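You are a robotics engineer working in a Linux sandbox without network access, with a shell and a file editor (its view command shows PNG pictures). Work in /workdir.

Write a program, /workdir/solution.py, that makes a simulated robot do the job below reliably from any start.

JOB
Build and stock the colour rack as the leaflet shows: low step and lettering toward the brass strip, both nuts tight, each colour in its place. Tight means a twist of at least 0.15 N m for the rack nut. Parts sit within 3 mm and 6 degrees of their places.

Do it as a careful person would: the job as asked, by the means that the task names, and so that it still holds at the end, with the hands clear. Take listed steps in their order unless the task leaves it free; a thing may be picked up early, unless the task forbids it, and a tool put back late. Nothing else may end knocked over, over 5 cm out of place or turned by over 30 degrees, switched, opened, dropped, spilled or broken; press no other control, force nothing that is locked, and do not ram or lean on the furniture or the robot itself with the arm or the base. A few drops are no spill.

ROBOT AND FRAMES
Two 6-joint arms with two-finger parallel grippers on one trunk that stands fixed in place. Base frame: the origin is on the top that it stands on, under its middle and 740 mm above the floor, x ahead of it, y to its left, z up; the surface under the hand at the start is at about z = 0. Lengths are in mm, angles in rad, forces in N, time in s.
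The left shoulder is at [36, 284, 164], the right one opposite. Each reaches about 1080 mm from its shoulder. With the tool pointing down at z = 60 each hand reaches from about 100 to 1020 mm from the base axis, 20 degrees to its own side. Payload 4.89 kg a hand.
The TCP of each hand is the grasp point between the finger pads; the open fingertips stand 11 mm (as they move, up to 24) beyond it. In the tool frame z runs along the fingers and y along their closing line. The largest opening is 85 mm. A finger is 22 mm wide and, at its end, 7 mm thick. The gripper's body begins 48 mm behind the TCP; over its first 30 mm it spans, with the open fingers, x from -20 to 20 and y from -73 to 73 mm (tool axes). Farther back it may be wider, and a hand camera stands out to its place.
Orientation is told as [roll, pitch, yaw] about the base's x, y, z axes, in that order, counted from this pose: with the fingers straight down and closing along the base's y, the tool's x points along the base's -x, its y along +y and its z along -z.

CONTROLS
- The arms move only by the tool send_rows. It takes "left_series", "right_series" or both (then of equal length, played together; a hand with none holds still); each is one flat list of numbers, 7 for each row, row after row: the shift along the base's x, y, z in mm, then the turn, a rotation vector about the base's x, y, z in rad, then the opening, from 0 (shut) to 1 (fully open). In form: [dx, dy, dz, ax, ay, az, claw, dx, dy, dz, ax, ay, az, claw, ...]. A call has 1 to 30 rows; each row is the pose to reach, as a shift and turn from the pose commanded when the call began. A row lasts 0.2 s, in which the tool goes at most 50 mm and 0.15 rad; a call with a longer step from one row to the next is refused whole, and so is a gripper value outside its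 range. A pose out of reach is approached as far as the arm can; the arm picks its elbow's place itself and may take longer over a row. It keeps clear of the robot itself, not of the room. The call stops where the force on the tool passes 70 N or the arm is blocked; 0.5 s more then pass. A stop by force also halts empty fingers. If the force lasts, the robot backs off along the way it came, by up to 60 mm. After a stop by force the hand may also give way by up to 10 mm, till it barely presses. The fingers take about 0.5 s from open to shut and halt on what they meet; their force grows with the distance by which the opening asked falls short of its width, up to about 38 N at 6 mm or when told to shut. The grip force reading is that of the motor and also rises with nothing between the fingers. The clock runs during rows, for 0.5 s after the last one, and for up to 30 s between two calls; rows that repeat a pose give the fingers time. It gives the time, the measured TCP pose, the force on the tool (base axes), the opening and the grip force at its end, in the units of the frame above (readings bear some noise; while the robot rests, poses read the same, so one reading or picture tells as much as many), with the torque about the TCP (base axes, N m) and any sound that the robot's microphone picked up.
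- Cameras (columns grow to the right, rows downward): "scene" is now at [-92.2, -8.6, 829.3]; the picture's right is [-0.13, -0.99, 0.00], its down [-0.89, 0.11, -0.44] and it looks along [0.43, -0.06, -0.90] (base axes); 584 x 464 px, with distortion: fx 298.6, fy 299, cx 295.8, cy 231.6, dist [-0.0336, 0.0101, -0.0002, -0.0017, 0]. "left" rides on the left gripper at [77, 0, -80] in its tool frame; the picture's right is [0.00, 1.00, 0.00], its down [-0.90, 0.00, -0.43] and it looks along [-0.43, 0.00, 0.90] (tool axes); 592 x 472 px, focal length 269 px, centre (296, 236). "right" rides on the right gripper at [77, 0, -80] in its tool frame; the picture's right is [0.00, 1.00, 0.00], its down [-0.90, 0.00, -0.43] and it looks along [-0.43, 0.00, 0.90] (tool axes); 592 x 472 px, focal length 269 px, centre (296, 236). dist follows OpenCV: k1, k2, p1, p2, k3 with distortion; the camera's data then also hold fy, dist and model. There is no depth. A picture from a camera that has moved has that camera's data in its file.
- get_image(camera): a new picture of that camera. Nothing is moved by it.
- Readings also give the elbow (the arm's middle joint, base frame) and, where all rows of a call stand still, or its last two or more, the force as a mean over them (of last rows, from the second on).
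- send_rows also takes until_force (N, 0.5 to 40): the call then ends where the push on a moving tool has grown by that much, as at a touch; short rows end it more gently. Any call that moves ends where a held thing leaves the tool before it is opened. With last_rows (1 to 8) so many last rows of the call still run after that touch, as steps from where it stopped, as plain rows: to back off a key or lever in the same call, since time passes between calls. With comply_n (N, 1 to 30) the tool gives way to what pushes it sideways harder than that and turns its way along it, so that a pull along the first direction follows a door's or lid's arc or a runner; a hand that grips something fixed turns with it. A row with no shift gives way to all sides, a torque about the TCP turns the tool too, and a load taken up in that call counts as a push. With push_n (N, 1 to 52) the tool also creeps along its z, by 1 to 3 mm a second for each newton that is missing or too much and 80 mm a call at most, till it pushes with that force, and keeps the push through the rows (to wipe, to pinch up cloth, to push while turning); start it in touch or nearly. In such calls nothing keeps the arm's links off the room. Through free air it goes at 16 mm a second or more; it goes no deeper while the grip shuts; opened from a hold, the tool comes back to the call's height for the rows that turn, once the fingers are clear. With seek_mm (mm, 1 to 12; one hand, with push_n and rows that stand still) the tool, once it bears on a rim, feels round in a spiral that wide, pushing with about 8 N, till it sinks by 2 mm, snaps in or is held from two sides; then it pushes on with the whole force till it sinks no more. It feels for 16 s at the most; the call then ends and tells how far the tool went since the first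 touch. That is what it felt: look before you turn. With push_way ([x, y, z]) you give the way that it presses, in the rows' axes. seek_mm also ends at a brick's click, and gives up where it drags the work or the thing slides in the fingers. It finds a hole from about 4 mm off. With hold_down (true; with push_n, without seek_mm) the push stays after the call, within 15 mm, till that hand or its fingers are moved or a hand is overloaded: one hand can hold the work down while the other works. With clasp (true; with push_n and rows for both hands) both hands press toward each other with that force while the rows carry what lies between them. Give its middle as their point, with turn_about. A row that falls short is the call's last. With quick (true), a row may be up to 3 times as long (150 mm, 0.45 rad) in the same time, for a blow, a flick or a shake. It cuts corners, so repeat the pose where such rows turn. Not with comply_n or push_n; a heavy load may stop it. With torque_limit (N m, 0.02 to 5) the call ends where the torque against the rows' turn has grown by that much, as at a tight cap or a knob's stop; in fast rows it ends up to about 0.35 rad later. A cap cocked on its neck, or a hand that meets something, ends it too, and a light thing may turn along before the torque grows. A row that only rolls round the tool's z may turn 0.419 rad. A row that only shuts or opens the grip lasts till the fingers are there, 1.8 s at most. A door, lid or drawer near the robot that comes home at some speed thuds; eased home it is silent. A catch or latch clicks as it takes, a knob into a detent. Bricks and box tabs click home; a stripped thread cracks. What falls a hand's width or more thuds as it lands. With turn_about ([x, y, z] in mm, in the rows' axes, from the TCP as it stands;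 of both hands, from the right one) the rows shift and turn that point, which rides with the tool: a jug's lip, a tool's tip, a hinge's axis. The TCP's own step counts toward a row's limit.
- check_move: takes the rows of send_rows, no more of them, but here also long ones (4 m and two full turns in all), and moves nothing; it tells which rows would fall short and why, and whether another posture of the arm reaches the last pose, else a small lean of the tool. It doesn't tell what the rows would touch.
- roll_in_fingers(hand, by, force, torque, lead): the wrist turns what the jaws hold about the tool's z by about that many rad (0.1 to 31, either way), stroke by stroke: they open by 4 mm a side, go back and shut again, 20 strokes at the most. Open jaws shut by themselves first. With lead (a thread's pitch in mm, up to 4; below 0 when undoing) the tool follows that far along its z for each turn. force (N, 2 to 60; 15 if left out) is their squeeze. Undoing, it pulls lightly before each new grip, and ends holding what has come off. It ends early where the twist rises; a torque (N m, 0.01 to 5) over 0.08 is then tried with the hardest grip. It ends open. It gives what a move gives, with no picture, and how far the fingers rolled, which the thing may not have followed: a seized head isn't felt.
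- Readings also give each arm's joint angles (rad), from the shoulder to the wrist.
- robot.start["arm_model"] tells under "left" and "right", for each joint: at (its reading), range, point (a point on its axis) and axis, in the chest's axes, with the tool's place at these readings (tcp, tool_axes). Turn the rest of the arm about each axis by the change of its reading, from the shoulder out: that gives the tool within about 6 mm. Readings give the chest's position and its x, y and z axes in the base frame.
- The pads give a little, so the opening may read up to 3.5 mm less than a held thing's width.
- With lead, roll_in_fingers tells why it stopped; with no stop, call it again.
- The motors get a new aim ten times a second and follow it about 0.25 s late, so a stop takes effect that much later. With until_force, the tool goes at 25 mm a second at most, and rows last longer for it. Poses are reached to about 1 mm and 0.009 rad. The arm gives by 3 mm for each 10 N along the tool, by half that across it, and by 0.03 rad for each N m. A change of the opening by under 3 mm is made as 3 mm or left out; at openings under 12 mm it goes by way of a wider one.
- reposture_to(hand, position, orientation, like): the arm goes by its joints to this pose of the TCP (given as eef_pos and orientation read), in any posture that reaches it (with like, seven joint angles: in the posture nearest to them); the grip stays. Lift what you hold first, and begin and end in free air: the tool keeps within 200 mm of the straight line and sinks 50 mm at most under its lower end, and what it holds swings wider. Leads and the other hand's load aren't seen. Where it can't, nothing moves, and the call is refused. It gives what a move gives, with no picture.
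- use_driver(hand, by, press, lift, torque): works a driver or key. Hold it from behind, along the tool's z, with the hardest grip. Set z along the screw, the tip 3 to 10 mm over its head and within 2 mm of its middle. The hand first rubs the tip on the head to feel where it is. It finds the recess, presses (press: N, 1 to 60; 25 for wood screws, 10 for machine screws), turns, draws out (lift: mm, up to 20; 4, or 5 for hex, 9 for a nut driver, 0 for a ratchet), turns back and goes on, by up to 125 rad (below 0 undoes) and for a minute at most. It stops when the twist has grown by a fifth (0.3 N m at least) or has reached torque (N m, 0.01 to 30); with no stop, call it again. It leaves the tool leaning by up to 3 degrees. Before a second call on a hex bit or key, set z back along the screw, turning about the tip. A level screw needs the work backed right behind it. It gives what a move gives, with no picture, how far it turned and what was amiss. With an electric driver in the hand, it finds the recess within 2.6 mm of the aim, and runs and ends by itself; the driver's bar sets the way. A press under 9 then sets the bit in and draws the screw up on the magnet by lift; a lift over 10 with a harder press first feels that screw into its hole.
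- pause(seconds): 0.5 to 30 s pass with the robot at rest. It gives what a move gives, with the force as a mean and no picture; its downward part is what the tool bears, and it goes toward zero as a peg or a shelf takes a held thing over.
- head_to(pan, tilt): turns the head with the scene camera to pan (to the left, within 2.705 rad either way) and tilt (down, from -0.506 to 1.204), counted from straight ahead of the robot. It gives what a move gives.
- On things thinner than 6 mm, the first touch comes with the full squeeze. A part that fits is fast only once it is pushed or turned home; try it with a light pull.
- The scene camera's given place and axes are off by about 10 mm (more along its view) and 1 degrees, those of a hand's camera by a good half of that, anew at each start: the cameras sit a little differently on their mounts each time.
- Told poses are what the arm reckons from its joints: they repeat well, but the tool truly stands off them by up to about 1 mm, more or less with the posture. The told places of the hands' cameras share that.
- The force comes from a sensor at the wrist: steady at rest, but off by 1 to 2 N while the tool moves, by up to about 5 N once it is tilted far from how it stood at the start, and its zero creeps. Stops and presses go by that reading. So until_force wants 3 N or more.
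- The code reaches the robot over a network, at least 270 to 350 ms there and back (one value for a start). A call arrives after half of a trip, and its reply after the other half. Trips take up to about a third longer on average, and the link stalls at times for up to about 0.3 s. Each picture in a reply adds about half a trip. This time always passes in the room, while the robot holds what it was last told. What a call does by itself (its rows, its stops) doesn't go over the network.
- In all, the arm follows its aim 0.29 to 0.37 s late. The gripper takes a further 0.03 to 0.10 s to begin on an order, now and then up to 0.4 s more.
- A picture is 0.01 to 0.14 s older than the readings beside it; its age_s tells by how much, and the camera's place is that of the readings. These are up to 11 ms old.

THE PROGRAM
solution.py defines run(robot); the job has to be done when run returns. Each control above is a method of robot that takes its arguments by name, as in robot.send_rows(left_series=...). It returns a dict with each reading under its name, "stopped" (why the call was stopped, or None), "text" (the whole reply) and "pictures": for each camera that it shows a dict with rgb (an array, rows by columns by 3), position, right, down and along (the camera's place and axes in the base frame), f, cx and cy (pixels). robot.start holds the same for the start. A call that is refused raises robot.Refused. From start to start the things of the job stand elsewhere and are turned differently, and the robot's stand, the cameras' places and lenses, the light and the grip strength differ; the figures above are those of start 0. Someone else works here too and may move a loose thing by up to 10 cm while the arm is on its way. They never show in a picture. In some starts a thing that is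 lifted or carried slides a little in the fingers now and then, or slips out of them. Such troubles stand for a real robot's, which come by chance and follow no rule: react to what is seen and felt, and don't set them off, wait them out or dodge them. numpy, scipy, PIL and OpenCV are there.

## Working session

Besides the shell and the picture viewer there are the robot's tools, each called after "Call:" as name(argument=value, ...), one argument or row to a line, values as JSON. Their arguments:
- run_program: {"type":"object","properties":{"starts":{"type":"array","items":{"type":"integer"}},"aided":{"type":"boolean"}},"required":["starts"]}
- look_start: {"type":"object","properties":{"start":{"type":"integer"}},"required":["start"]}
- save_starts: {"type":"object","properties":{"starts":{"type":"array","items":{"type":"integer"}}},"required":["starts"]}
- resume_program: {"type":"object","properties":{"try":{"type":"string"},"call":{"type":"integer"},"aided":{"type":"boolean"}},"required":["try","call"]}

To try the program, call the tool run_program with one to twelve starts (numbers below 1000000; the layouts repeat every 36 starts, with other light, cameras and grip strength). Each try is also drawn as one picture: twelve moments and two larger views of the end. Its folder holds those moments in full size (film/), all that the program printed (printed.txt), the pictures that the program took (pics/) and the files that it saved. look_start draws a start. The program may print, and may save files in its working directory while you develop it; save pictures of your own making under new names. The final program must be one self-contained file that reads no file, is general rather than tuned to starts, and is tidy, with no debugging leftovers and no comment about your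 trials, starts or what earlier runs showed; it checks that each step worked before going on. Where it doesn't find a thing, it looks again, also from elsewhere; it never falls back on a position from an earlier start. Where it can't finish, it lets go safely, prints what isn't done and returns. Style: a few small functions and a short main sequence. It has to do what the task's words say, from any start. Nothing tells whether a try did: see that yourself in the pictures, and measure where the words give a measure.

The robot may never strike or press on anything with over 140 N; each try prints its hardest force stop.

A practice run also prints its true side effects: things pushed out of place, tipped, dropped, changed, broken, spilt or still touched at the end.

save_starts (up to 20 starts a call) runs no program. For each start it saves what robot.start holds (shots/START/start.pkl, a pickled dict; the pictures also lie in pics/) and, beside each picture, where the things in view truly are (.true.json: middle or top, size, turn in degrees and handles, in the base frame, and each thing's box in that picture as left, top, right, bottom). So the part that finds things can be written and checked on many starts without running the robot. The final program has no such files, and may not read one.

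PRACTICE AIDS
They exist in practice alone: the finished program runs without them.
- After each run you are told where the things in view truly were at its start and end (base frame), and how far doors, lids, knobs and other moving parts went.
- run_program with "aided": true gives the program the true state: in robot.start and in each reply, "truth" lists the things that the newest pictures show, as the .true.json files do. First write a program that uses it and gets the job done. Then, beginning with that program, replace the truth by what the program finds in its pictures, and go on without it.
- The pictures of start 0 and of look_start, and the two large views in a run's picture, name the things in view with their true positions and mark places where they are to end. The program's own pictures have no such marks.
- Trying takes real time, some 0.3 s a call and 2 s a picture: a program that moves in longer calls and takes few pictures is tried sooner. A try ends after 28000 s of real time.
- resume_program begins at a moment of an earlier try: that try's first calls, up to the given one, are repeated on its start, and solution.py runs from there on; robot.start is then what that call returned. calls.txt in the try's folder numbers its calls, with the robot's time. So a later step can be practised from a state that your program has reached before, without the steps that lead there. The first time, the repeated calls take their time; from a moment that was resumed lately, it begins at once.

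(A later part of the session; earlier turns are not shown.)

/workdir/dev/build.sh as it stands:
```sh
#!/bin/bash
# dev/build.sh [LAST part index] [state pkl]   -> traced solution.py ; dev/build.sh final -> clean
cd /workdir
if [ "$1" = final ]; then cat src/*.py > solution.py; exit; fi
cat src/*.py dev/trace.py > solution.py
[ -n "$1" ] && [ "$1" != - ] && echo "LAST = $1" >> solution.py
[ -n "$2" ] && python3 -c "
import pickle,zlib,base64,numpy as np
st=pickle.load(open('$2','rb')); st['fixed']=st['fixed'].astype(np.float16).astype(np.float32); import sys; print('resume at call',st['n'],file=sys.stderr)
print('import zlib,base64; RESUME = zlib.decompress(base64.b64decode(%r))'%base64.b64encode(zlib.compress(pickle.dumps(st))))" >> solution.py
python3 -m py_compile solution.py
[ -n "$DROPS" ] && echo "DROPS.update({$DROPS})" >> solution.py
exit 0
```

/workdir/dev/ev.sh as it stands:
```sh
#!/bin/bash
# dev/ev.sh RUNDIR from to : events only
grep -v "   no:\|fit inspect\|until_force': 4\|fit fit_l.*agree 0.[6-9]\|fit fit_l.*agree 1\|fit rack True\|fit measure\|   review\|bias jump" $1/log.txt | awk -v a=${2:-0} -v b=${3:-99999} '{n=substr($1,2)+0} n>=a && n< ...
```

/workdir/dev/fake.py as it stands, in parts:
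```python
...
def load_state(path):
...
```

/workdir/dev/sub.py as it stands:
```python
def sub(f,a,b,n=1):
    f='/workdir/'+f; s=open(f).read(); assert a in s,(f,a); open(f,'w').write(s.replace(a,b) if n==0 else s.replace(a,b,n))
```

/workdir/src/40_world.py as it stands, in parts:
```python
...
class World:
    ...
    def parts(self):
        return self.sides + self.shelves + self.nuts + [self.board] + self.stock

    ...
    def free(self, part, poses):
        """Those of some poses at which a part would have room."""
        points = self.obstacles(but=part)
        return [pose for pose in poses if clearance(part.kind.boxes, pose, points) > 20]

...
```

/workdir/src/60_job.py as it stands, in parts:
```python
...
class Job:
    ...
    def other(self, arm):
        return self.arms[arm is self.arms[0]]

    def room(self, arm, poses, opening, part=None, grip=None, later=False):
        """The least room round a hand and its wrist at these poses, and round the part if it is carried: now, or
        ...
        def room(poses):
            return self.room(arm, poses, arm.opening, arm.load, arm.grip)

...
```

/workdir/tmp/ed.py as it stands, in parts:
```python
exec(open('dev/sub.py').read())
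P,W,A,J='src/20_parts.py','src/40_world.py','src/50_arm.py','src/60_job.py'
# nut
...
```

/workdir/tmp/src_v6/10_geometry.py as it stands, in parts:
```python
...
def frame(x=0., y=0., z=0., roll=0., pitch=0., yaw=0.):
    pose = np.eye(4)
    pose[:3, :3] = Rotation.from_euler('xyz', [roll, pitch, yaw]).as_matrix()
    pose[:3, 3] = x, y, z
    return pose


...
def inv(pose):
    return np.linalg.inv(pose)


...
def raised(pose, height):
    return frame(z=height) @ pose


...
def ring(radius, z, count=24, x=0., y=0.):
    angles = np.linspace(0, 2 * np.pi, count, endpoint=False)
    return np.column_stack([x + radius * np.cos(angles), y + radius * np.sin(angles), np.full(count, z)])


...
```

```bash
cd /workdir && python3 - <<'EOF'
exec(open('dev/sub.py').read())
sub('src/40_world.py',"""points) > 20]""","""points) > 12]""")
EOF
dev/build.sh -
```

```text
(no output)
```

Call:
run_program(
  starts=[37,44,39,40,41,45,46,47,48,49,51,52],
  aided=true,
)

```text
start 37: the program ran to its end; ended at 1672 s after 674 calls; force stops 0; side effects: none; picture: runs/050_start37/film.png
truly, at the start (base frame, mm): marble plinth middle [402.0, -186.0, 9.0], turned -90.0 degrees; stepped side middle [337.0, 75.0, 62.0], turned -93.0 degrees; stepped side middle [334.0, 23.0, 62.0], turned -93.0 degrees; rack shelf middle [368.0, -365.0, 6.0], turned 0.0 degrees; rack shelf middle [311.0, -442.0, 6.0], turned 0.0 degrees; rack shelf middle [380.0, -603.0, 6.0], turned -48.0 degrees; back board middle [596.0, -447.0, 69.0], turned -106.0 degrees; gold glitter pot middle [71.0, -116.0, 13.0], turned -180.0 degrees; pink glitter pot middle [148.0, -205.0, 13.0], turned -10.0 degrees; silver glitter pot middle [131.0, -135.0, 13.0], turned 127.0 degrees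; teal glitter pot middle [271.0, -268.0, 13.0], turned 100.0 degrees; black powder jar middle [287.0, 215.0, 21.0], turned -153.0 degrees; beige powder jar middle [484.0, 53.0, 21.0], turned -5.0 degrees; purple powder jar middle [250.0, -153.0, 21.0], turned 171.0 degrees; yellow powder jar middle [193.0, 34.0, 21.0], turned 6.0 degrees; red lacquer bottle middle [411.0, 143.0, 34.0], turned -108.0 degrees
truly, at the end (base frame, mm): marble plinth middle [402.0, -186.0, 9.0], turned -90.0 degrees; stepped side middle [406.0, -300.0, 64.0], turned -90.0 degrees; stepped side middle [403.0, -72.0, 64.0], turned -90.0 degrees; rack shelf middle [348.0, -186.0, 44.0], turned -89.0 degrees; rack shelf middle [395.0, -186.0, 72.0], turned -89.0 degrees; rack shelf middle [442.0, -186.0, 99.0], turned -89.0 degrees; back board middle [475.0, -185.0, 139.0], turned -89.0 degrees; gold glitter pot middle [346.0, -111.0, 56.0], turned -156.0 degrees; pink glitter pot middle [348.0, -162.0, 56.0], turned -10.0 degrees; silver glitter pot middle [348.0, -212.0, 56.0], turned 127.0 degrees; teal glitter pot middle [349.0, -262.0, 56.0], turned 100.0 degrees; black powder jar middle [394.0, -111.0, 92.0], turned -153.0 degrees; beige powder jar middle [394.0, -161.0, 92.0], turned -8.0 degrees; purple powder jar middle [395.0, -211.0, 92.0], turned 171.0 degrees; yellow powder jar middle [396.0, -261.0, 92.0], turned 29.0 degrees; red lacquer bottle middle [440.0, -111.0, 133.0], turned -108.0 degrees
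The nut: the right hand did not arrive: stopped in row 6 (right hand): the held thing left the tool; the commanded pose is now the measured one.
The rack is built and stocked.

start 44: the program ran to its end; ended at 1886 s after 724 calls; force stops 0; side effects: none; picture: runs/050_start44/film.png
truly, at the start (base frame, mm): marble plinth middle [406.0, -254.0, 9.0], turned -93.0 degrees; stepped side middle [335.0, -22.0, 62.0], turned -87.0 degrees; stepped side middle [338.0, -74.0, 62.0], turned -87.0 degrees; rack shelf middle [344.0, -463.0, 6.0], turned 1.0 degrees; rack shelf middle [281.0, -553.0, 6.0], turned 180.0 degrees; rack shelf middle [274.0, -693.0, 6.0], turned 6.0 degrees; back board middle [519.0, -599.0, 69.0], turned -94.0 degrees; gold glitter pot middle [177.0, -255.0, 13.0], turned -57.0 degrees; pink glitter pot middle [151.0, -192.0, 13.0], turned 87.0 degrees; silver glitter pot middle [283.0, 120.0, 13.0], turned -154.0 degrees; teal glitter pot middle [268.0, -216.0, 13.0], turned -118.0 degrees; black powder jar middle [72.0, -108.0, 21.0], turned -142.0 degrees; beige powder jar middle [166.0, 157.0, 21.0], turned 155.0 degrees; purple powder jar middle [522.0, 112.0, 21.0], turned 157.0 degrees; yellow powder jar middle [339.0, 94.0, 21.0], turned 109.0 degrees; red lacquer bottle middle [377.0, 167.0, 34.0], turned 97.0 degrees
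truly, at the end (base frame, mm): marble plinth middle [406.0, -254.0, 9.0], turned -93.0 degrees; stepped side middle [415.0, -141.0, 64.0], turned -93.0 degrees; stepped side middle [403.0, -368.0, 64.0], turned -93.0 degrees; rack shelf middle [352.0, -251.0, 44.0], turned 87.0 degrees; rack shelf middle [399.0, -254.0, 72.0], turned 87.0 degrees; rack shelf middle [446.0, -257.0, 99.0], turned -93.0 degrees; back board middle [479.0, -258.0, 139.0], turned -93.0 degrees; gold glitter pot middle [356.0, -177.0, 56.0], turned -38.0 degrees; pink glitter pot middle [353.0, -226.0, 56.0], turned 83.0 degrees; silver glitter pot middle [351.0, -276.0, 56.0], turned -157.0 degrees; teal glitter pot middle [348.0, -327.0, 56.0], turned -123.0 degrees; black powder jar middle [403.0, -179.0, 92.0], turned 125.0 degrees; beige powder jar middle [400.0, -230.0, 92.0], turned 152.0 degrees; purple powder jar middle [398.0, -280.0, 92.0], turned -162.0 degrees; yellow powder jar middle [395.0, -329.0, 92.0], turned 106.0 degrees; red lacquer bottle middle [451.0, -182.0, 133.0], turned 95.0 degrees
The shelf: the right hand did not arrive: stopped in row 3 (right hand): the held thing left the tool; the commanded pose is now the measured one.
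The orange bottle: it is not seen in the fingers.
The teal pot: it is not where it was seen.
The rack is built and stocked.

start 39: the program ran to its end; ended at 1612 s after 622 calls; force stops 0; side effects: none; picture: runs/050_start39/film.png
truly, at the start (base frame, mm): marble plinth middle [378.0, -111.0, 9.0], turned -94.0 degrees; stepped side middle [344.0, 124.0, 62.0], turned -88.0 degrees; stepped side middle [346.0, 73.0, 62.0], turned -88.0 degrees; rack shelf middle [313.0, -310.0, 6.0], turned 8.0 degrees; rack shelf middle [327.0, -391.0, 6.0], turned -1.0 degrees; rack shelf middle [363.0, -459.0, 6.0], turned 3.0 degrees; back board middle [558.0, -404.0, 69.0], turned -74.0 degrees; gold glitter pot middle [177.0, -217.0, 13.0], turned 174.0 degrees; pink glitter pot middle [397.0, -545.0, 13.0], turned -24.0 degrees; silver glitter pot middle [113.0, -6.0, 13.0], turned 0.0 degrees; teal glitter pot middle [148.0, -163.0, 13.0], turned -18.0 degrees; black powder jar middle [252.0, 203.0, 21.0], turned 135.0 degrees; beige powder jar middle [115.0, 178.0, 21.0], turned -99.0 degrees; purple powder jar middle [119.0, 264.0, 21.0], turned -59.0 degrees; yellow powder jar middle [229.0, -53.0, 21.0], turned -146.0 degrees; red lacquer bottle middle [328.0, 347.0, 34.0], turned 161.0 degrees
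truly, at the end (base frame, mm): marble plinth middle [378.0, -111.0, 9.0], turned -94.0 degrees; stepped side middle [373.0, -225.0, 64.0], turned -94.0 degrees; stepped side middle [388.0, 2.0, 64.0], turned -94.0 degrees; rack shelf middle [323.0, -107.0, 44.0], turned -94.0 degrees; rack shelf middle [370.0, -110.0, 72.0], turned -94.0 degrees; rack shelf middle [418.0, -113.0, 99.0], turned 87.0 degrees; back board middle [451.0, -116.0, 139.0], turned -94.0 degrees; gold glitter pot middle [328.0, -33.0, 56.0], turned -167.0 degrees; pink glitter pot middle [324.0, -82.0, 56.0], turned -28.0 degrees; silver glitter pot middle [321.0, -132.0, 56.0], turned 176.0 degrees; teal glitter pot middle [318.0, -181.0, 56.0], turned -22.0 degrees; black powder jar middle [374.0, -35.0, 92.0], turned 131.0 degrees; beige powder jar middle [371.0, -85.0, 92.0], turned -104.0 degrees; purple powder jar middle [367.0, -135.0, 92.0], turned -85.0 degrees; yellow powder jar middle [364.0, -184.0, 92.0], turned -149.0 degrees; red lacquer bottle middle [421.0, -38.0, 133.0], turned 157.0 degrees
The rack is built and stocked.

start 40: the program ran to its end; ended at 1559 s after 603 calls; force stops 0; side effects: none; picture: runs/050_start40/film.png
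truly, at the start (base frame, mm): marble plinth middle [417.0, -168.0, 9.0], turned -94.0 degrees; stepped side middle [385.0, 70.0, 62.0], turned -93.0 degrees; stepped side middle [382.0, 18.0, 62.0], turned -93.0 degrees; rack shelf middle [319.0, -359.0, 6.0], turned -2.0 degrees; rack shelf middle [304.0, -620.0, 6.0], turned 1.0 degrees; rack shelf middle [281.0, -513.0, 6.0], turned -4.0 degrees; back board middle [594.0, -447.0, 69.0], turned -59.0 degrees; gold glitter pot middle [460.0, -432.0, 13.0], turned 39.0 degrees; pink glitter pot middle [121.0, -220.0, 13.0], turned 70.0 degrees; silver glitter pot middle [276.0, -65.0, 13.0], turned 35.0 degrees; teal glitter pot middle [247.0, -165.0, 13.0], turned -54.0 degrees; black powder jar middle [157.0, -157.0, 21.0], turned 141.0 degrees; beige powder jar middle [135.0, 98.0, 21.0], turned 164.0 degrees; purple powder jar middle [417.0, 187.0, 21.0], turned 43.0 degrees; yellow powder jar middle [183.0, 180.0, 21.0], turned -66.0 degrees; red lacquer bottle middle [117.0, 35.0, 34.0], turned -30.0 degrees
truly, at the end (base frame, mm): marble plinth middle [417.0, -168.0, 9.0], turned -94.0 degrees; stepped side middle [413.0, -281.0, 64.0], turned -94.0 degrees; stepped side middle [426.0, -54.0, 64.0], turned -94.0 degrees; rack shelf middle [362.0, -164.0, 44.0], turned 87.0 degrees; rack shelf middle [456.0, -169.0, 99.0], turned 87.0 degrees; rack shelf middle [410.0, -167.0, 72.0], turned 87.0 degrees; back board middle [490.0, -172.0, 139.0], turned -93.0 degrees; gold glitter pot middle [366.0, -89.0, 56.0], turned 35.0 degrees; pink glitter pot middle [364.0, -139.0, 56.0], turned 67.0 degrees; silver glitter pot middle [360.0, -189.0, 56.0], turned 32.0 degrees; teal glitter pot middle [357.0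, -240.0, 56.0], turned -58.0 degrees; black powder jar middle [413.0, -92.0, 92.0], turned 138.0 degrees; beige powder jar middle [411.0, -142.0, 92.0], turned 161.0 degrees; purple powder jar middle [408.0, -191.0, 92.0], turned 40.0 degrees; yellow powder jar middle [405.0, -241.0, 92.0], turned -69.0 degrees; red lacquer bottle middle [460.0, -94.0, 133.0], turned 147.0 degrees
The rack is built and stocked.

start 41: the program ran to its end; ended at 1679 s after 611 calls; force stops 0; side effects: none; picture: runs/050_start41/film.png
truly, at the start (base frame, mm): marble plinth middle [413.0, -69.0, 9.0], turned -85.0 degrees; stepped side middle [386.0, 173.0, 62.0], turned -86.0 degrees; stepped side middle [389.0, 121.0, 62.0], turned -86.0 degrees; rack shelf middle [385.0, -259.0, 6.0], turned 1.0 degrees; rack shelf middle [362.0, -329.0, 6.0], turned -2.0 degrees; rack shelf middle [328.0, -502.0, 6.0], turned 89.0 degrees; back board middle [585.0, -324.0, 69.0], turned -110.0 degrees; gold glitter pot middle [267.0, -169.0, 13.0], turned 144.0 degrees; pink glitter pot middle [190.0, -69.0, 13.0], turned 133.0 degrees; silver glitter pot middle [170.0, -235.0, 13.0], turned 78.0 degrees; teal glitter pot middle [181.0, 16.0, 13.0], turned -131.0 degrees; black powder jar middle [393.0, 306.0, 21.0], turned 173.0 degrees; purple powder jar middle [504.0, 216.0, 21.0], turned 87.0 degrees; red lacquer bottle middle [601.0, 314.0, 34.0], turned 18.0 degrees; orange lacquer bottle middle [309.0, 327.0, 34.0], turned -108.0 degrees; green lacquer bottle middle [366.0, 238.0, 34.0], turned -168.0 degrees
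truly, at the end (base frame, mm): marble plinth middle [413.0, -69.0, 9.0], turned -85.0 degrees; stepped side middle [425.0, -182.0, 64.0], turned -85.0 degrees; stepped side middle [406.0, 45.0, 64.0], turned -85.0 degrees; rack shelf middle [359.0, -74.0, 44.0], turned -85.0 degrees; rack shelf middle [406.0, -70.0, 72.0], turned -85.0 degrees; rack shelf middle [453.0, -66.0, 99.0], turned -85.0 degrees; back board middle [486.0, -63.0, 139.0], turned -85.0 degrees; gold glitter pot middle [351.0, 1.0, 56.0], turned 150.0 degrees; pink glitter pot middle [356.0, -48.0, 56.0], turned 115.0 degrees; silver glitter pot middle [362.0, -99.0, 56.0], turned 83.0 degrees; teal glitter pot middle [366.0, -148.0, 56.0], turned -81.0 degrees; black powder jar middle [399.0, 5.0, 92.0], turned 178.0 degrees; beige powder jar middle [403.0, -45.0, 92.0], turned 119.0 degrees; purple powder jar middle [408.0, -95.0, 92.0], turned 92.0 degrees; yellow powder jar middle [412.0, -144.0, 92.0], turned 105.0 degrees; red lacquer bottle middle [447.0, 9.0, 133.0], turned 91.0 degrees
The rack is built and stocked.

start 45: the program ran to its end; ended at 3435 s after 1280 calls; force stops 0; side effects: none; picture: runs/050_start45/film.png
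truly, at the start (base frame, mm): marble plinth middle [415.0, -65.0, 9.0], turned -92.0 degrees; stepped side middle [362.0, 159.0, 62.0], turned -90.0 degrees; stepped side middle [362.0, 107.0, 62.0], turned -90.0 degrees; rack shelf middle [331.0, -262.0, 6.0], turned -1.0 degrees; rack shelf middle [291.0, -329.0, 6.0], turned 2.0 degrees; rack shelf middle [343.0, -476.0, 6.0], turned -32.0 degrees; back board middle [590.0, -326.0, 69.0], turned -90.0 degrees; gold glitter pot middle [248.0, -25.0, 13.0], turned 65.0 degrees; pink glitter pot middle [237.0, -113.0, 13.0], turned -109.0 degrees; silver glitter pot middle [156.0, -125.0, 13.0], turned -74.0 degrees; teal glitter pot middle [268.0, -170.0, 13.0], turned 50.0 degrees; black powder jar middle [120.0, 267.0, 21.0], turned -15.0 degrees; beige powder jar middle [164.0, 168.0, 21.0], turned 1.0 degrees; purple powder jar middle [85.0, 23.0, 21.0], turned -144.0 degrees; yellow powder jar middle [432.0, 337.0, 21.0], turned 144.0 degrees; red lacquer bottle middle [285.0, 328.0, 34.0], turned 168.0 degrees
truly, at the end (base frame, mm): marble plinth middle [415.0, -65.0, 9.0], turned -92.0 degrees; stepped side middle [414.0, -179.0, 64.0], turned -92.0 degrees; stepped side middle [421.0, 49.0, 64.0], turned -92.0 degrees; rack shelf middle [361.0, -64.0, 44.0], turned -92.0 degrees; rack shelf middle [407.0, -65.0, 72.0], turned -92.0 degrees; rack shelf middle [455.0, -66.0, 99.0], turned 88.0 degrees; back board middle [488.0, -67.0, 139.0], turned -92.0 degrees; gold glitter pot middle [362.0, 11.0, 56.0], turned 63.0 degrees; pink glitter pot middle [361.0, -38.0, 56.0], turned -88.0 degrees; silver glitter pot middle [360.0, -90.0, 56.0], turned -76.0 degrees; teal glitter pot middle [358.0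, -139.0, 56.0], turned 49.0 degrees; black powder jar middle [410.0, 10.0, 92.0], turned -107.0 degrees; beige powder jar middle [408.0, -39.0, 92.0], turned -1.0 degrees; purple powder jar middle [406.0, -90.0, 92.0], turned 38.0 degrees; yellow powder jar middle [405.0, -141.0, 92.0], turned 142.0 degrees; red lacquer bottle middle [456.0, 9.0, 133.0], turned 166.0 degrees
The nut: it is not where it was seen.
The purple jar: the right hand has no free way.
The purple jar: the left hand has no free way.
The purple jar: the left hand has no free way.
The purple jar: the left hand has no free way.
The purple jar: the left hand has no free way.
The purple jar: the left hand has no free way.
The purple jar: the left hand has no free way.
The purple jar: the left hand has no free way.
The purple jar: the right hand has no free way.
The purple jar: the left hand has no free way.
The purple jar: the left hand has no free way.
The purple jar: the left hand has no free way.
The rack is built and stocked.

start 46: the program ran to its end; ended at 1798 s after 690 calls; force stops 0; side effects: none; picture: runs/050_start46/film.png
truly, at the start (base frame, mm): marble plinth middle [418.0, -175.0, 9.0], turned -86.0 degrees; stepped side middle [325.0, 68.0, 62.0], turned -82.0 degrees; stepped side middle [332.0, 16.0, 62.0], turned -82.0 degrees; rack shelf middle [374.0, -368.0, 6.0], turned 0.0 degrees; rack shelf middle [338.0, -441.0, 6.0], turned -2.0 degrees; rack shelf middle [320.0, -543.0, 6.0], turned -17.0 degrees; back board middle [577.0, -455.0, 69.0], turned -92.0 degrees; gold glitter pot middle [122.0, -230.0, 13.0], turned -78.0 degrees; silver glitter pot middle [69.0, -74.0, 13.0], turned -6.0 degrees; teal glitter pot middle [271.0, -210.0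, 13.0], turned 58.0 degrees; black powder jar middle [216.0, -56.0, 21.0], turned -71.0 degrees; beige powder jar middle [343.0, 251.0, 21.0], turned 99.0 degrees; purple powder jar middle [397.0, 217.0, 21.0], turned -75.0 degrees; yellow powder jar middle [463.0, 92.0, 21.0], turned 123.0 degrees; red lacquer bottle middle [122.0, 152.0, 34.0], turned -64.0 degrees; orange lacquer bottle middle [202.0, -108.0, 34.0], turned -82.0 degrees
truly, at the end (base frame, mm): marble plinth middle [418.0, -175.0, 9.0], turned -86.0 degrees; stepped side middle [429.0, -288.0, 64.0], turned -86.0 degrees; stepped side middle [411.0, -62.0, 64.0], turned -86.0 degrees; rack shelf middle [364.0, -179.0, 44.0], turned -85.0 degrees; rack shelf middle [411.0, -175.0, 72.0], turned -85.0 degrees; rack shelf middle [458.0, -173.0, 99.0], turned -85.0 degrees; back board middle [491.0, -169.0, 139.0], turned -85.0 degrees; gold glitter pot middle [357.0, -105.0, 56.0], turned -74.0 degrees; pink glitter pot middle [361.0, -155.0, 56.0], turned -94.0 degrees; silver glitter pot middle [366.0, -204.0, 56.0], turned -92.0 degrees; teal glitter pot middle [370.0, -255.0, 56.0], turned 62.0 degrees; black powder jar middle [405.0, -101.0, 92.0], turned -67.0 degrees; beige powder jar middle [409.0, -150.0, 92.0], turned 105.0 degrees; purple powder jar middle [413.0, -200.0, 92.0], turned -71.0 degrees; yellow powder jar middle [417.0, -250.0, 92.0], turned 128.0 degrees; red lacquer bottle middle [451.0, -98.0, 133.0], turned -59.0 degrees
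The green bottle: the right hand did not arrive: stopped in row 6 (right hand): the held thing left the tool; the commanded pose is now the measured one.
The rack is built and stocked.

start 47: the program ran to its end; ended at 2455 s after 945 calls; force stops 0; side effects: none; picture: runs/050_start47/film.png
truly, at the start (base frame, mm): marble plinth middle [422.0, -56.0, 9.0], turned -90.0 degrees; stepped side middle [339.0, 181.0, 62.0], turned -90.0 degrees; stepped side middle [339.0, 129.0, 62.0], turned -90.0 degrees; rack shelf middle [351.0, -229.0, 6.0], turned 0.0 degrees; rack shelf middle [272.0, -324.0, 6.0], turned 1.0 degrees; rack shelf middle [335.0, -441.0, 6.0], turned 8.0 degrees; back board middle [607.0, -298.0, 69.0], turned -80.0 degrees; gold glitter pot middle [224.0, -92.0, 13.0], turned 0.0 degrees; pink glitter pot middle [272.0, -162.0, 13.0], turned 69.0 degrees; silver glitter pot middle [145.0, -74.0, 13.0], turned -119.0 degrees; teal glitter pot middle [205.0, -2.0, 13.0], turned 90.0 degrees; black powder jar middle [140.0, 235.0, 21.0], turned 42.0 degrees; beige powder jar middle [397.0, 325.0, 21.0], turned 120.0 degrees; purple powder jar middle [307.0, 264.0, 21.0], turned 30.0 degrees; yellow powder jar middle [189.0, 107.0, 21.0], turned 75.0 degrees; red lacquer bottle middle [236.0, 263.0, 34.0], turned -141.0 degrees
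truly, at the end (base frame, mm): marble plinth middle [422.0, -56.0, 9.0], turned -90.0 degrees; stepped side middle [425.0, 58.0, 64.0], turned -90.0 degrees; stepped side middle [425.0, -171.0, 64.0], turned -90.0 degrees; rack shelf middle [368.0, -57.0, 44.0], turned -90.0 degrees; rack shelf middle [416.0, -56.0, 72.0], turned -90.0 degrees; rack shelf middle [462.0, -56.0, 99.0], turned 90.0 degrees; back board middle [495.0, -56.0, 139.0], turned -90.0 degrees; gold glitter pot middle [367.0, 18.0, 56.0], turned 0.0 degrees; pink glitter pot middle [367.0, -32.0, 56.0], turned 69.0 degrees; silver glitter pot middle [368.0, -82.0, 56.0], turned -119.0 degrees; teal glitter pot middle [367.0, -132.0, 56.0], turned 101.0 degrees; black powder jar middle [415.0, 18.0, 92.0], turned 34.0 degrees; beige powder jar middle [416.0, -31.0, 92.0], turned 122.0 degrees; purple powder jar middle [415.0, -81.0, 92.0], turned 31.0 degrees; yellow powder jar middle [415.0, -131.0, 92.0], turned 76.0 degrees; red lacquer bottle middle [462.0, 19.0, 133.0], turned -141.0 degrees
The nut: it is not where it was seen.
The nut: the left hand did not arrive: stopped in row 4 (left hand): the held thing left the tool; the commanded pose is now the measured one.
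The black jar: the right hand did not arrive: stopped in row 8 (right hand): the held thing left the tool; the commanded pose is now the measured one.
The rack is built and stocked.

start 48: the program ran to its end; ended at 1647 s after 625 calls; force stops 0; side effects: none; picture: runs/050_start48/film.png
truly, at the start (base frame, mm): marble plinth middle [403.0, -163.0, 9.0], turned -83.0 degrees; stepped side middle [339.0, 81.0, 62.0], turned -90.0 degrees; stepped side middle [339.0, 29.0, 62.0], turned -90.0 degrees; rack shelf middle [399.0, -364.0, 6.0], turned 3.0 degrees; rack shelf middle [333.0, -435.0, 6.0], turned 1.0 degrees; rack shelf middle [413.0, -564.0, 6.0], turned -150.0 degrees; back board middle [626.0, -391.0, 69.0], turned -79.0 degrees; gold glitter pot middle [211.0, -239.0, 13.0], turned -154.0 degrees; pink glitter pot middle [254.0, -157.0, 13.0], turned 30.0 degrees; silver glitter pot middle [234.0, 189.0, 13.0], turned -38.0 degrees; teal glitter pot middle [173.0, -143.0, 13.0], turned -60.0 degrees; black powder jar middle [90.0, -60.0, 21.0], turned 162.0 degrees; beige powder jar middle [90.0, 236.0, 21.0], turned -37.0 degrees; purple powder jar middle [317.0, 227.0, 21.0], turned -56.0 degrees; yellow powder jar middle [196.0, -12.0, 21.0], turned -165.0 degrees; red lacquer bottle middle [482.0, 132.0, 34.0], turned 106.0 degrees
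truly, at the end (base frame, mm): marble plinth middle [403.0, -163.0, 9.0], turned -83.0 degrees; stepped side middle [422.0, -276.0, 64.0], turned -83.0 degrees; stepped side middle [391.0, -50.0, 64.0], turned -83.0 degrees; rack shelf middle [350.0, -170.0, 44.0], turned -82.0 degrees; rack shelf middle [397.0, -164.0, 72.0], turned -82.0 degrees; rack shelf middle [444.0, -159.0, 99.0], turned 98.0 degrees; back board middle [476.0, -153.0, 139.0], turned -82.0 degrees; gold glitter pot middle [340.0, -96.0, 56.0], turned -147.0 degrees; pink glitter pot middle [347.0, -145.0, 56.0], turned 38.0 degrees; silver glitter pot middle [353.0, -195.0, 56.0], turned -31.0 degrees; teal glitter pot middle [361.0, -245.0, 56.0], turned -50.0 degrees; black powder jar middle [387.0, -90.0, 92.0], turned 85.0 degrees; beige powder jar middle [394.0, -139.0, 92.0], turned -30.0 degrees; purple powder jar middle [400.0, -189.0, 92.0], turned -49.0 degrees; yellow powder jar middle [406.0, -238.0, 92.0], turned 157.0 degrees; red lacquer bottle middle [434.0, -84.0, 133.0], turned 114.0 degrees
The shelf: it is not where it was seen.
The rack is built and stocked.

start 49: the program ran to its end; ended at 1627 s after 611 calls; force stops 0; side effects: none; picture: runs/050_start49/film.png
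truly, at the start (base frame, mm): marble plinth middle [414.0, -181.0, 9.0], turned -95.0 degrees; stepped side middle [361.0, 61.0, 62.0], turned -92.0 degrees; stepped side middle [359.0, 9.0, 62.0], turned -92.0 degrees; rack shelf middle [365.0, -362.0, 6.0], turned -1.0 degrees; rack shelf middle [365.0, -433.0, 6.0], turned -1.0 degrees; rack shelf middle [384.0, -606.0, 6.0], turned 74.0 degrees; back board middle [639.0, -406.0, 69.0], turned -59.0 degrees; gold glitter pot middle [138.0, -252.0, 13.0], turned 168.0 degrees; pink glitter pot middle [188.0, -248.0, 13.0], turned 169.0 degrees; silver glitter pot middle [248.0, -54.0, 13.0], turned -82.0 degrees; teal glitter pot middle [237.0, -151.0, 13.0], turned 136.0 degrees; black powder jar middle [115.0, 111.0, 21.0], turned 125.0 degrees; beige powder jar middle [156.0, 38.0, 21.0], turned 23.0 degrees; purple powder jar middle [258.0, 146.0, 21.0], turned -68.0 degrees; yellow powder jar middle [209.0, 75.0, 21.0], turned -178.0 degrees; red lacquer bottle middle [384.0, 121.0, 34.0], turned 128.0 degrees
truly, at the end (base frame, mm): marble plinth middle [414.0, -181.0, 9.0], turned -95.0 degrees; stepped side middle [426.0, -67.0, 64.0], turned -95.0 degrees; stepped side middle [407.0, -295.0, 64.0], turned -95.0 degrees; rack shelf middle [360.0, -177.0, 44.0], turned 85.0 degrees; rack shelf middle [407.0, -180.0, 72.0], turned 85.0 degrees; rack shelf middle [454.0, -184.0, 99.0], turned -94.0 degrees; back board middle [487.0, -187.0, 139.0], turned -95.0 degrees; gold glitter pot middle [365.0, -102.0, 56.0], turned 164.0 degrees; pink glitter pot middle [362.0, -152.0, 56.0], turned 165.0 degrees; silver glitter pot middle [358.0, -202.0, 56.0], turned -86.0 degrees; teal glitter pot middle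 [354.0, -251.0, 56.0], turned 131.0 degrees; black powder jar middle [412.0, -105.0, 92.0], turned 143.0 degrees; beige powder jar middle [409.0, -156.0, 92.0], turned 41.0 degrees; purple powder jar middle [405.0, -205.0, 92.0], turned -73.0 degrees; yellow powder jar middle [400.0, -255.0, 92.0], turned 177.0 degrees; red lacquer bottle middle [459.0, -108.0, 133.0], turned 124.0 degrees
The back board: it is not where it was seen.
The rack is built and stocked.

start 51: the program ran to its end; ended at 1697 s after 620 calls; force stops 0; side effects: none; picture: runs/050_start51/film.png
truly, at the start (base frame, mm): marble plinth middle [412.0, -116.0, 9.0], turned -88.0 degrees; stepped side middle [355.0, 158.0, 62.0], turned -107.0 degrees; stepped side middle [339.0, 109.0, 62.0], turned -107.0 degrees; rack shelf middle [354.0, -314.0, 6.0], turned -1.0 degrees; rack shelf middle [436.0, -387.0, 6.0], turned 5.0 degrees; rack shelf middle [345.0, -476.0, 6.0], turned 5.0 degrees; back board middle [617.0, -391.0, 69.0], turned -90.0 degrees; gold glitter pot middle [223.0, -170.0, 13.0], turned 52.0 degrees; pink glitter pot middle [124.0, -158.0, 13.0], turned -63.0 degrees; teal glitter pot middle [118.0, -35.0, 13.0], turned -130.0 degrees; black powder jar middle [260.0, -54.0, 21.0], turned 134.0 degrees; beige powder jar middle [197.0, 9.0, 21.0], turned 37.0 degrees; purple powder jar middle [166.0, 123.0, 21.0], turned -65.0 degrees; yellow powder jar middle [491.0, 121.0, 21.0], turned 26.0 degrees; red lacquer bottle middle [282.0, 12.0, 34.0], turned 28.0 degrees; orange lacquer bottle middle [464.0, 252.0, 34.0], turned -164.0 degrees
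truly, at the end (base frame, mm): marble plinth middle [412.0, -116.0, 9.0], turned -88.0 degrees; stepped side middle [418.0, -230.0, 64.0], turned -88.0 degrees; stepped side middle [412.0, -2.0, 64.0], turned -89.0 degrees; rack shelf middle [358.0, -118.0, 44.0], turned -89.0 degrees; rack shelf middle [405.0, -116.0, 72.0], turned -89.0 degrees; rack shelf middle [452.0, -115.0, 99.0], turned -88.0 degrees; back board middle [485.0, -114.0, 139.0], turned -88.0 degrees; gold glitter pot middle [356.0, -43.0, 56.0], turned 54.0 degrees; pink glitter pot middle [357.0, -93.0, 56.0], turned -61.0 degrees; silver glitter pot middle [358.0, -143.0, 56.0], turned -90.0 degrees; teal glitter pot middle [360.0, -193.0, 56.0], turned 52.0 degrees; black powder jar middle [402.0, -41.0, 92.0], turned 135.0 degrees; beige powder jar middle [405.0, -92.0, 92.0], turned -7.0 degrees; purple powder jar middle [405.0, -142.0, 92.0], turned -64.0 degrees; yellow powder jar middle [407.0, -192.0, 92.0], turned 28.0 degrees; red lacquer bottle middle [449.0, -40.0, 133.0], turned 30.0 degrees
The silver pot: it is not where it was seen.
The rack is built and stocked.

start 52: the program ran to its end; ended at 1632 s after 632 calls; force stops 0; side effects: none; picture: runs/050_start52/film.png
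truly, at the start (base frame, mm): marble plinth middle [426.0, -71.0, 9.0], turned -88.0 degrees; stepped side middle [364.0, 178.0, 62.0], turned -104.0 degrees; stepped side middle [352.0, 127.0, 62.0], turned -104.0 degrees; rack shelf middle [392.0, -511.0, 6.0], turned -173.0 degrees; rack shelf middle [253.0, -337.0, 6.0], turned -5.0 degrees; rack shelf middle [393.0, -435.0, 6.0], turned 0.0 degrees; back board middle [588.0, -325.0, 69.0], turned -104.0 degrees; gold glitter pot middle [286.0, -157.0, 13.0], turned 161.0 degrees; pink glitter pot middle [175.0, -90.0, 13.0], turned -13.0 degrees; silver glitter pot middle [170.0, 218.0, 13.0], turned -116.0 degrees; teal glitter pot middle [168.0, 109.0, 13.0], turned -21.0 degrees; black powder jar middle [208.0, 305.0, 21.0], turned -10.0 degrees; beige powder jar middle [540.0, 328.0, 21.0], turned -177.0 degrees; purple powder jar middle [293.0, 285.0, 21.0], turned 7.0 degrees; yellow powder jar middle [425.0, 335.0, 21.0], turned -157.0 degrees; red lacquer bottle middle [367.0, 385.0, 34.0], turned -95.0 degrees
truly, at the end (base frame, mm): marble plinth middle [426.0, -71.0, 9.0], turned -88.0 degrees; stepped side middle [433.0, -185.0, 64.0], turned -88.0 degrees; stepped side middle [424.0, 43.0, 64.0], turned -88.0 degrees; rack shelf middle [466.0, -70.0, 99.0], turned 92.0 degrees; rack shelf middle [372.0, -73.0, 44.0], turned -88.0 degrees; rack shelf middle [419.0, -71.0, 72.0], turned 92.0 degrees; back board middle [499.0, -68.0, 139.0], turned -88.0 degrees; gold glitter pot middle [368.0, 2.0, 56.0], turned 163.0 degrees; pink glitter pot middle [371.0, -48.0, 56.0], turned -12.0 degrees; silver glitter pot middle [372.0, -97.0, 56.0], turned -114.0 degrees; teal glitter pot middle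 [374.0, -148.0, 56.0], turned -19.0 degrees; black powder jar middle [415.0, 4.0, 92.0], turned -9.0 degrees; beige powder jar middle [417.0, -46.0, 92.0], turned -152.0 degrees; purple powder jar middle [419.0, -96.0, 92.0], turned 10.0 degrees; yellow powder jar middle [421.0, -147.0, 92.0], turned -156.0 degrees; red lacquer bottle middle [463.0, 4.0, 133.0], turned -94.0 degrees
The rack is built and stocked.
```

```bash
cd /workdir; cp -r src tmp/src_v7; n=$(grep -n "==== part 14" runs/050_start45/log.txt | head -1 | cut -d: -f1); tail -n +$n runs/050_start45/log.txt | sed 's/  */ /g' | cut -c1-170 | head -40; grep survey runs/050_start45/log.txt | cut -c1-500
```

```text
[524 1404s] ==== part 14 purple jar
[527 1418s] plan right hand [91.73 21.67 44.34 0. -0.45 3.14] w 30 goal [399.04 -90.33 116.44 0. -0.45 -0.03]
[528 1418s] fit fit_level purple jar right agree 0.95 [-0.19 0.6 0. ] [0. 0. 0.]
[530 1420s] fit fit_level purple jar right agree 0.97 [-0.52 0.03 0. ] [0. 0. 0.]
[533 1424s] fit fit_level purple jar right agree 0.88 [ 0.1 -0.06 0. ] [0. 0. 0.]
[534 1427s] picked, opening 29.7 F [0.1, 0.1, 2.6]
[536 1431s] !! travel the right hand has no free way
[537 1433s] !! travel the right hand has no free way
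[538 1437s] send_rows {'until_force': 4} z 43.9 F [0.0, -0.5, 2.7] open 29.7 stopped in row 9 (right hand): the force on the tool changed by as much as was asked; the {} 
[553 1472s] review silver pot 0.58
[553 1472s] find purple jar True (array([84.23, 22. , 21. ]), 'tilt 0.00')
[570 1526s] fit fit_loose purple jar right agree 0.82 [0.1 0.26 0. ] [-0. 0. 0.]
[573 1538s] LOOKED purple jar [84.37 21.75 21. ] tilt 0 truth (570, [85.0, 23.0, 21.0], -144.0, 0)
[577 1557s] plan left hand [93.97 26.81 43.71 0. -0.65 -2.66] w 30 goal [395.99 -90.24 115.82 0. -0.65 -0.03]
[578 1557s] fit fit_level purple jar left agree 1.00 [-0.91 -1.07 0. ] [-0. 0. -0.]
[580 1559s] fit fit_level purple jar left agree 1.00 [-0.79 -0.2 0. ] [-0. 0. -0.]
[583 1563s] fit fit_level purple jar left agree 0.95 [0.55 0.1 0. ] [-0. 0. -0.]
[584 1565s] picked, opening 29.7 F [-0.8, -1.8, 1.2]
[586 1569s] !! travel the left hand has no free way
[587 1571s] !! travel the left hand has no free way
[588 1575s] send_rows {'until_force': 4} z 43.3 F [-0.9, -1.8, 1.6] open 29.7 stopped in row 9 (left hand): the force on the tool changed by as much as was asked; the c {
[607 1630s] review silver pot 0.56
[607 1630s] find purple jar True (array([83.86, 21.14, 21. ]), 'tilt 0.00')
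[624 1685s] fit fit_loose purple jar right agree 0.83 [0.06 0.08 0. ] [ 0. 0. -0.]
[627 1697s] LOOKED purple jar [83.9 21.04 21. ] tilt 0 truth (624, [85.0, 22.0, 21.0], -144.0, 0)
[631 1713s] plan left hand [89.03 30.61 43.71 0. -0.65 -2.06] w 30 goal [395.99 -90.24 115.82 0. -0.65 -0.03]
[632 1713s] fit fit_level purple jar left agree 0.90 [-0.06 -1.04 0. ] [-0. 0. -0.]
[634 1715s] fit fit_level purple jar left agree 1.00 [-0.29 -0.87 0. ] [-0. 0. -0.]
[637 1720s] fit fit_level purple jar left agree 0.95 [0.2 0.21 0. ] [-0. 0. -0.]
[638 1722s] picked, opening 30.0 F [0.8, -2.2, 0.8]
[640 1726s] !! travel the left hand has no free way
[641 1728s] !! travel the left hand has no free way
[642 1732s] send_rows {'until_force': 4} z 44.0 F [1.3, -2.0, 2.0] open 30.0 stopped in row 9 (left hand): the force on the tool changed by as much as was asked; the c {}
[661 1787s] review silver pot 0.57
[661 1787s] find purple jar True (array([83.93, 20.72, 21. ]), 'tilt 0.00')
[678 1842s] fit fit_loose purple jar right agree 0.82 [-0.06 0.3 0. ] [-0. 0. -0.]
[681 1854s] LOOKED purple jar [84.24 20.7 21. ] tilt 0 truth (678, [85.0, 21.0, 21.0], -145.0, 0)
[685 1872s] plan left hand [91.95 21.91 44.34 0. -0.45 -2.99] w 30 goal [399.04 -90.33 116.44 0. -0.45 -0.03]
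[686 1872s] fit fit_level purple jar left agree 0.97 [-1.31 -0.99 0. ] [0. 0. 0.]
[688 1874s] fit fit_level purple jar left agree 0.97 [-0.02 -0.04 0. ] [0. 0. 0.]
[72 126s] survey plinth(412,-65) side(361,158) side(361,106) shelf(330,-263) shelf(342,-476) shelf(291,-329) nut(170,-43) back(592,-327) red(285,329) orange(283,393) green(81,177) blue(354,238) black(118,267) beige(162,167) purple(83,21) yellow(431,337) gold(246,-24) pink(235,-113) silver(154,-125) teal(267,-169)
```

```bash
cd /workdir && cat > tmp/t23.py <<'EOF'
exec(open('dev/fake.py').read())
j=load_state('runs/050_start45/state14.pkl'); w=j.world; p=w.parts[14]
for name,h in (('right',[91.73,21.67,44.34,0,-.45,3.14]),('left',[93.97,26.81,43.71,0,-.65,-2.66])):
    arm=j.arms[name=='left']; j.other(arm).aim=j.other(arm).parking; hand=frame(*h); arm.grip=inv(hand)@p.pose; arm.load=p
    arm.reply=dict(arm.reply); arm.reply[name+'_opening']=30; arm.aim=raised(hand,8)
    for r in (0,20,35,50):
        print(r,[round(j.room(arm,[frame(*shift*min(z/24,1))@raised(arm.aim,z) for z in (8,16,24,50,90,130,170)],30,p,arm.grip)) for shift in ring(r,0,8)])
EOF
python3 tmp/t23.py; grep -n "plan\|lower" runs/050_start45/log.txt | tail -22 | sed 's/  */ /g' | cut -c1-150 | head -14
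```

```text
0 [0, 0, 0, 0, 0, 0, 0, 0]
20 [0, 0, 0, 0, 0, 0, 0, 0]
35 [8, 4, 0, 0, 0, 0, 0, 0]
50 [13, 8, 0, 0, 0, 0, 0, 8]
0 [0, 0, 0, 0, 0, 0, 0, 0]
20 [0, 0, 0, 0, 0, 0, 0, 0]
35 [9, 4, 0, 0, 0, 0, 0, 0]
50 [13, 13, 8, 0, 0, 0, 0, 4]
269:[631 1713s] plan left hand [89.03 30.61 43.71 0. -0.65 -2.06] w 30 goal [395.99 -90.24 115.82 0. -0.65 -0.03]
281:[685 1872s] plan left hand [91.95 21.91 44.34 0. -0.45 -2.99] w 30 goal [399.04 -90.33 116.44 0. -0.45 -0.03]
293:[739 2028s] plan left hand [92.84 26.53 43.71 0. -0.65 -2.53] w 30 goal [395.99 -90.24 115.82 0. -0.65 -0.03]
305:[793 2184s] plan left hand [92.29 19.95 44.34 0. -0.45 -3.09] w 30 goal [399.04 -90.33 116.44 0. -0.45 -0.03]
317:[847 2342s] plan left hand [92.74 19.98 44.34 0. -0.45 -3.03] w 30 goal [399.04 -90.33 116.44 0. -0.45 -0.03]
329:[901 2496s] plan left hand [93.3 25.37 43.71 0. -0.65 -2.42] w 30 goal [395.99 -90.24 115.82 0. -0.65 -0.03]
341:[955 2652s] plan right hand [92.54 18.08 44.34 0. -0.45 -3.14] w 30 goal [399.04 -90.33 116.44 0. -0.45 -0.03]
353:[1005 2786s] plan left hand [93.09 25.3 43.71 0. -0.65 -2.42] w 30 goal [395.99 -90.24 115.82 0. -0.65 -0.03]
365:[1059 2942s] plan left hand [92.58 18.65 44.34 0. -0.45 -3.01] w 30 goal [399.04 -90.33 116.44 0. -0.45 -0.03]
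377:[1113 3098s] plan left hand [92.73 25.08 43.71 0. -0.65 -2.4 ] w 30 goal [395.99 -90.24 115.82 0. -0.65 -0.03]
386:[1129 3134s] plan left hand [431.02 337.08 41.94 0. 0. 0. ] w 30 goal [ 405.54 -140.54 114.04 0. 0. -0.03]
396:[1143 3159s] lower: True calls 2 [ 0.98 -0.7 -0.03] F [-0.1, -2.4, 1.5]
401:[1150 3177s] plan left hand [246.39 -24.99 32.94 0. 0. 0. ] w 30 goal [362.35 11.07 76.21 0. 0. -0.03]
410:[1164 3197s] lower: True calls 2 [-0.42 0. -0.24] F [-0.4, -2.4, 2.1]
```

```bash
cd /workdir && W=175 dev/ev.sh runs/050_start47 190 760 | grep -v "picked\|roll_in\|seated\|fit fit_held.*agree [01].[6-90]" | head -60
```

```text
[193 354s] plan left hand [ 312.14 -323.13 24.09 0. 0. 0.02] w 44 goal [415.94 -95.95 90.18 0. 0. -1.57]
[199 360s] fit fit_level shelf left agree 0.59 [ 0.23 -0.11 0. ] [0. 0. 0.]
[214 390s] lower: True calls 2 [-0.02 -0.47 0.63] F [1.0, -0.5, 0.4]
[220 400s] ==== part 4 shelf
[227 427s] plan right hand [ 335.97 -441.24 24.09 0. 0. 0.14] w 44 goal [462.94 -55.88 118.33 0. 0. 1.57]
[233 433s] fit fit_level shelf right agree 0.59 [0.15 0.01 0. ] [0. 0. 1.]
[246 457s] CATCH [ 0.19 0.26 25.81] F [-0.5, 0.5, 0.9] M [-0.15, -0.08, 0.05]
[247 459s] RUB [-1.51 0.26 23.81] F [0.1, 0.0, -0.9] M [-0.02, -0.02, 0.02]
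[248 461s] RUB [ 1.19 -0.74 16.91] F [-4.7, -0.3, 0.7] M [0.02, 0.07, 0.1]
[249 463s] RUB [-0.51 2.46 13.21] F [0.0, -0.3, -1.3] M [0.01, 0.05, 0.11]
[250 465s] RUB [-1.31 -2.64 8.11] F [0.4, 0.1, -0.5] M [0.01, 0.07, 0.02]
[251 467s] RUB [-1.81 0.06 1.91] F [0.8, -0.1, -0.7] M [-0.06, -0.04, 0.08]
[251 467s] lower: True calls 7 [-1.81 0.06 1.91] F [0.8, -0.1, -0.7]
[257 477s] ==== part 5 nut
[260 489s] plan right hand [489.23 162.42 27.94 0. 0. 0. ] w 22.6 goal [463.21 58.8 133.42 0. 0. 0. ]
[263 491s] fit fit_level nut right agree 0.00 [0. 0. 0.] [0. 0. 0.]
[263 491s] !! pick it is not where it was seen
[280 537s] find nut True (array([447.59, 195.93, 8.19]), 'tilt 0.18')
[292 568s] LOOKED nut [447.19 196.45 6.5 ] tilt 0 truth None
[296 586s] plan left hand [484.18 229.66 27.94 0. 0. 0.39] w 22.6 goal [463.21 58.8 133.42 0. 0. 0. ]
[310 606s] lower: True calls 2 [0.01 0.48 4.98] F [0.2, -0.5, 0.1]
[318 804s] ==== part 6 nut
[321 813s] plan left hand [447.19 196.45 27.94 -0. -0. 0.11] w 22.6 goal [ 462.12 -170.45 133.26 0. 0. -0. ]
[330 826s] send_rows {} z 59.7 F [0.4, -0.2, -1.0] open 13.7 row 4 the held thing left the tool {} 
[330 826s] !! lift the left hand did not arrive: row 4 the held thing left the tool
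[342 846s] find nut True (array([448.81, 175.26, 5.25]), 'tilt 0.29')
[354 877s] LOOKED nut [449.11 174.28 6.5 ] tilt 180 truth None
[359 909s] plan right hand [436.46 174.75 27.12 0. -0.65 -0.04] w 22.6 goal [ 350.69 -453.78 24.16 0. 0.92 -0.64]
[373 939s] lower: True calls 2 [ 0.09 0.64 -1.62] F [-0.7, 0.0, -0.1]
[384 960s] find nut True (array([ 334.88, -443.42, 11.5 ]), 'tilt 1.57')
[393 981s] fit fit_loose nut right agree 0.56 [-3.28 0.05 -0.09] [-84. -59. -0.]
[393 981s] fit fit_level nut right agree 0.36 [-0.29 -0.58 0. ] [ 0. 0. -5.]
[393 981s] fit fit_loose nut right agree 0.56 [ 2.82 0.19 -1.26] [ 56. -24. 0.]
[393 981s] fit fit_level nut right agree 0.52 [0.33 0.18 0. ] [ 0. 0. 22.]
[393 981s] fit fit_loose nut right agree 0.56 [2.76 0.15 2.71] [ 56. -23. 0.]
[393 981s] fit fit_level nut right agree 0.52 [0.33 0.34 0. ] [0. 0. 8.]
[396 990s] LOOKED nut [ 334.21 -442.26 6.5 ] tilt 90 truth None
[404 1015s] plan right hand [ 338.68 -445.46 26.44 0. -0. -0.62] w 22.6 goal [ 354.62 -232.85 31.44 -0. 0. -0.78]
[407 1017s] fit fit_level nut right agree 0.57 [0.35 0.09 0. ] [ 0. 0. -17.]
[410 1021s] fit fit_level nut right agree 0.40 [0.14 0.14 0. ] [ 0. 0. 33.]
[417 1036s] lower: True calls 2 [ 0.02 -0.1 -2.52] F [0.2, -0.2, 0.5]
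[428 1056s] find nut True (array([ 361.91, -239.39, 7.17]), 'tilt 0.21')
[452 1091s] fit fit_level nut right agree 0.55 [ 0.41 -0.04 0. ] [-0. 0. 0.]
[455 1104s] LOOKED nut [ 361.97 -239.32 8.79] tilt 166 truth None
[459 1136s] plan right hand [ 354.52 -238.75 31.81 -0. -0.41 -0.08] w 22.6 goal [ 350.69 -453.78 24.16 0. 0.92 -0.64]
[460 1136s] fit fit_level nut right agree 0.57 [1.33 0.06 0. ] [-0. 0. -3.]
[472 1160s] lower: True calls 2 [ 0.13 -0.46 -1.79] F [-0.6, 0.0, 3.3]
[483 1182s] find nut True (array([ 335.55, -443.71, 11.5 ]), 'tilt 1.57')
[492 1202s] fit fit_level nut right agree 0.46 [-1.03 0.52 0. ] [ 0. 0. -19.]
[492 1202s] fit fit_loose nut right agree 0.57 [ 2.2 -0.38 -0.52] [21. 76. 0.]
[492 1202s] fit fit_level nut right agree 0.32 [-0.57 -0.33 0. ] [ 0. 0. 11.]
[492 1202s] fit fit_loose nut right agree 0.41 [ 2.47 -0.28 1.5 ] [ -3. -123. -0.]
[492 1202s] fit fit_level nut right agree 0.28 [-1.14 0.44 -0. ] [0. 0. 9.]
[495 1212s] LOOKED nut [ 334.26 -443. 11.5 ] tilt 90 truth None
[499 1235s] plan right hand [ 350.28 -455.98 24.17 -0. 0.92 -0.68] w 22.6 goal [471.43 228.16 27.12 0. -0.65 -0. ]
[513 1266s] lower: True calls 2 [0.15 0.2 4.18] F [-0.9, -1.1, 2.1]
[529 1310s] find nut True (array([487.34, 226.46, 7.87]), 'tilt 0.24')
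[541 1343s] LOOKED nut [486.77 227.24 6.5 ] tilt 0 truth None
[545 1359s] plan left hand [486.77 227.24 27.94 -0. -0. 0.13] w 22.6 goal [ 462.12 -170.45 133.26 0. 0. -0. ]
[559 1382s] lower: True calls 2 [-0.21 -0.23 4.73] F [0.4, -0.2, -0.1]
```

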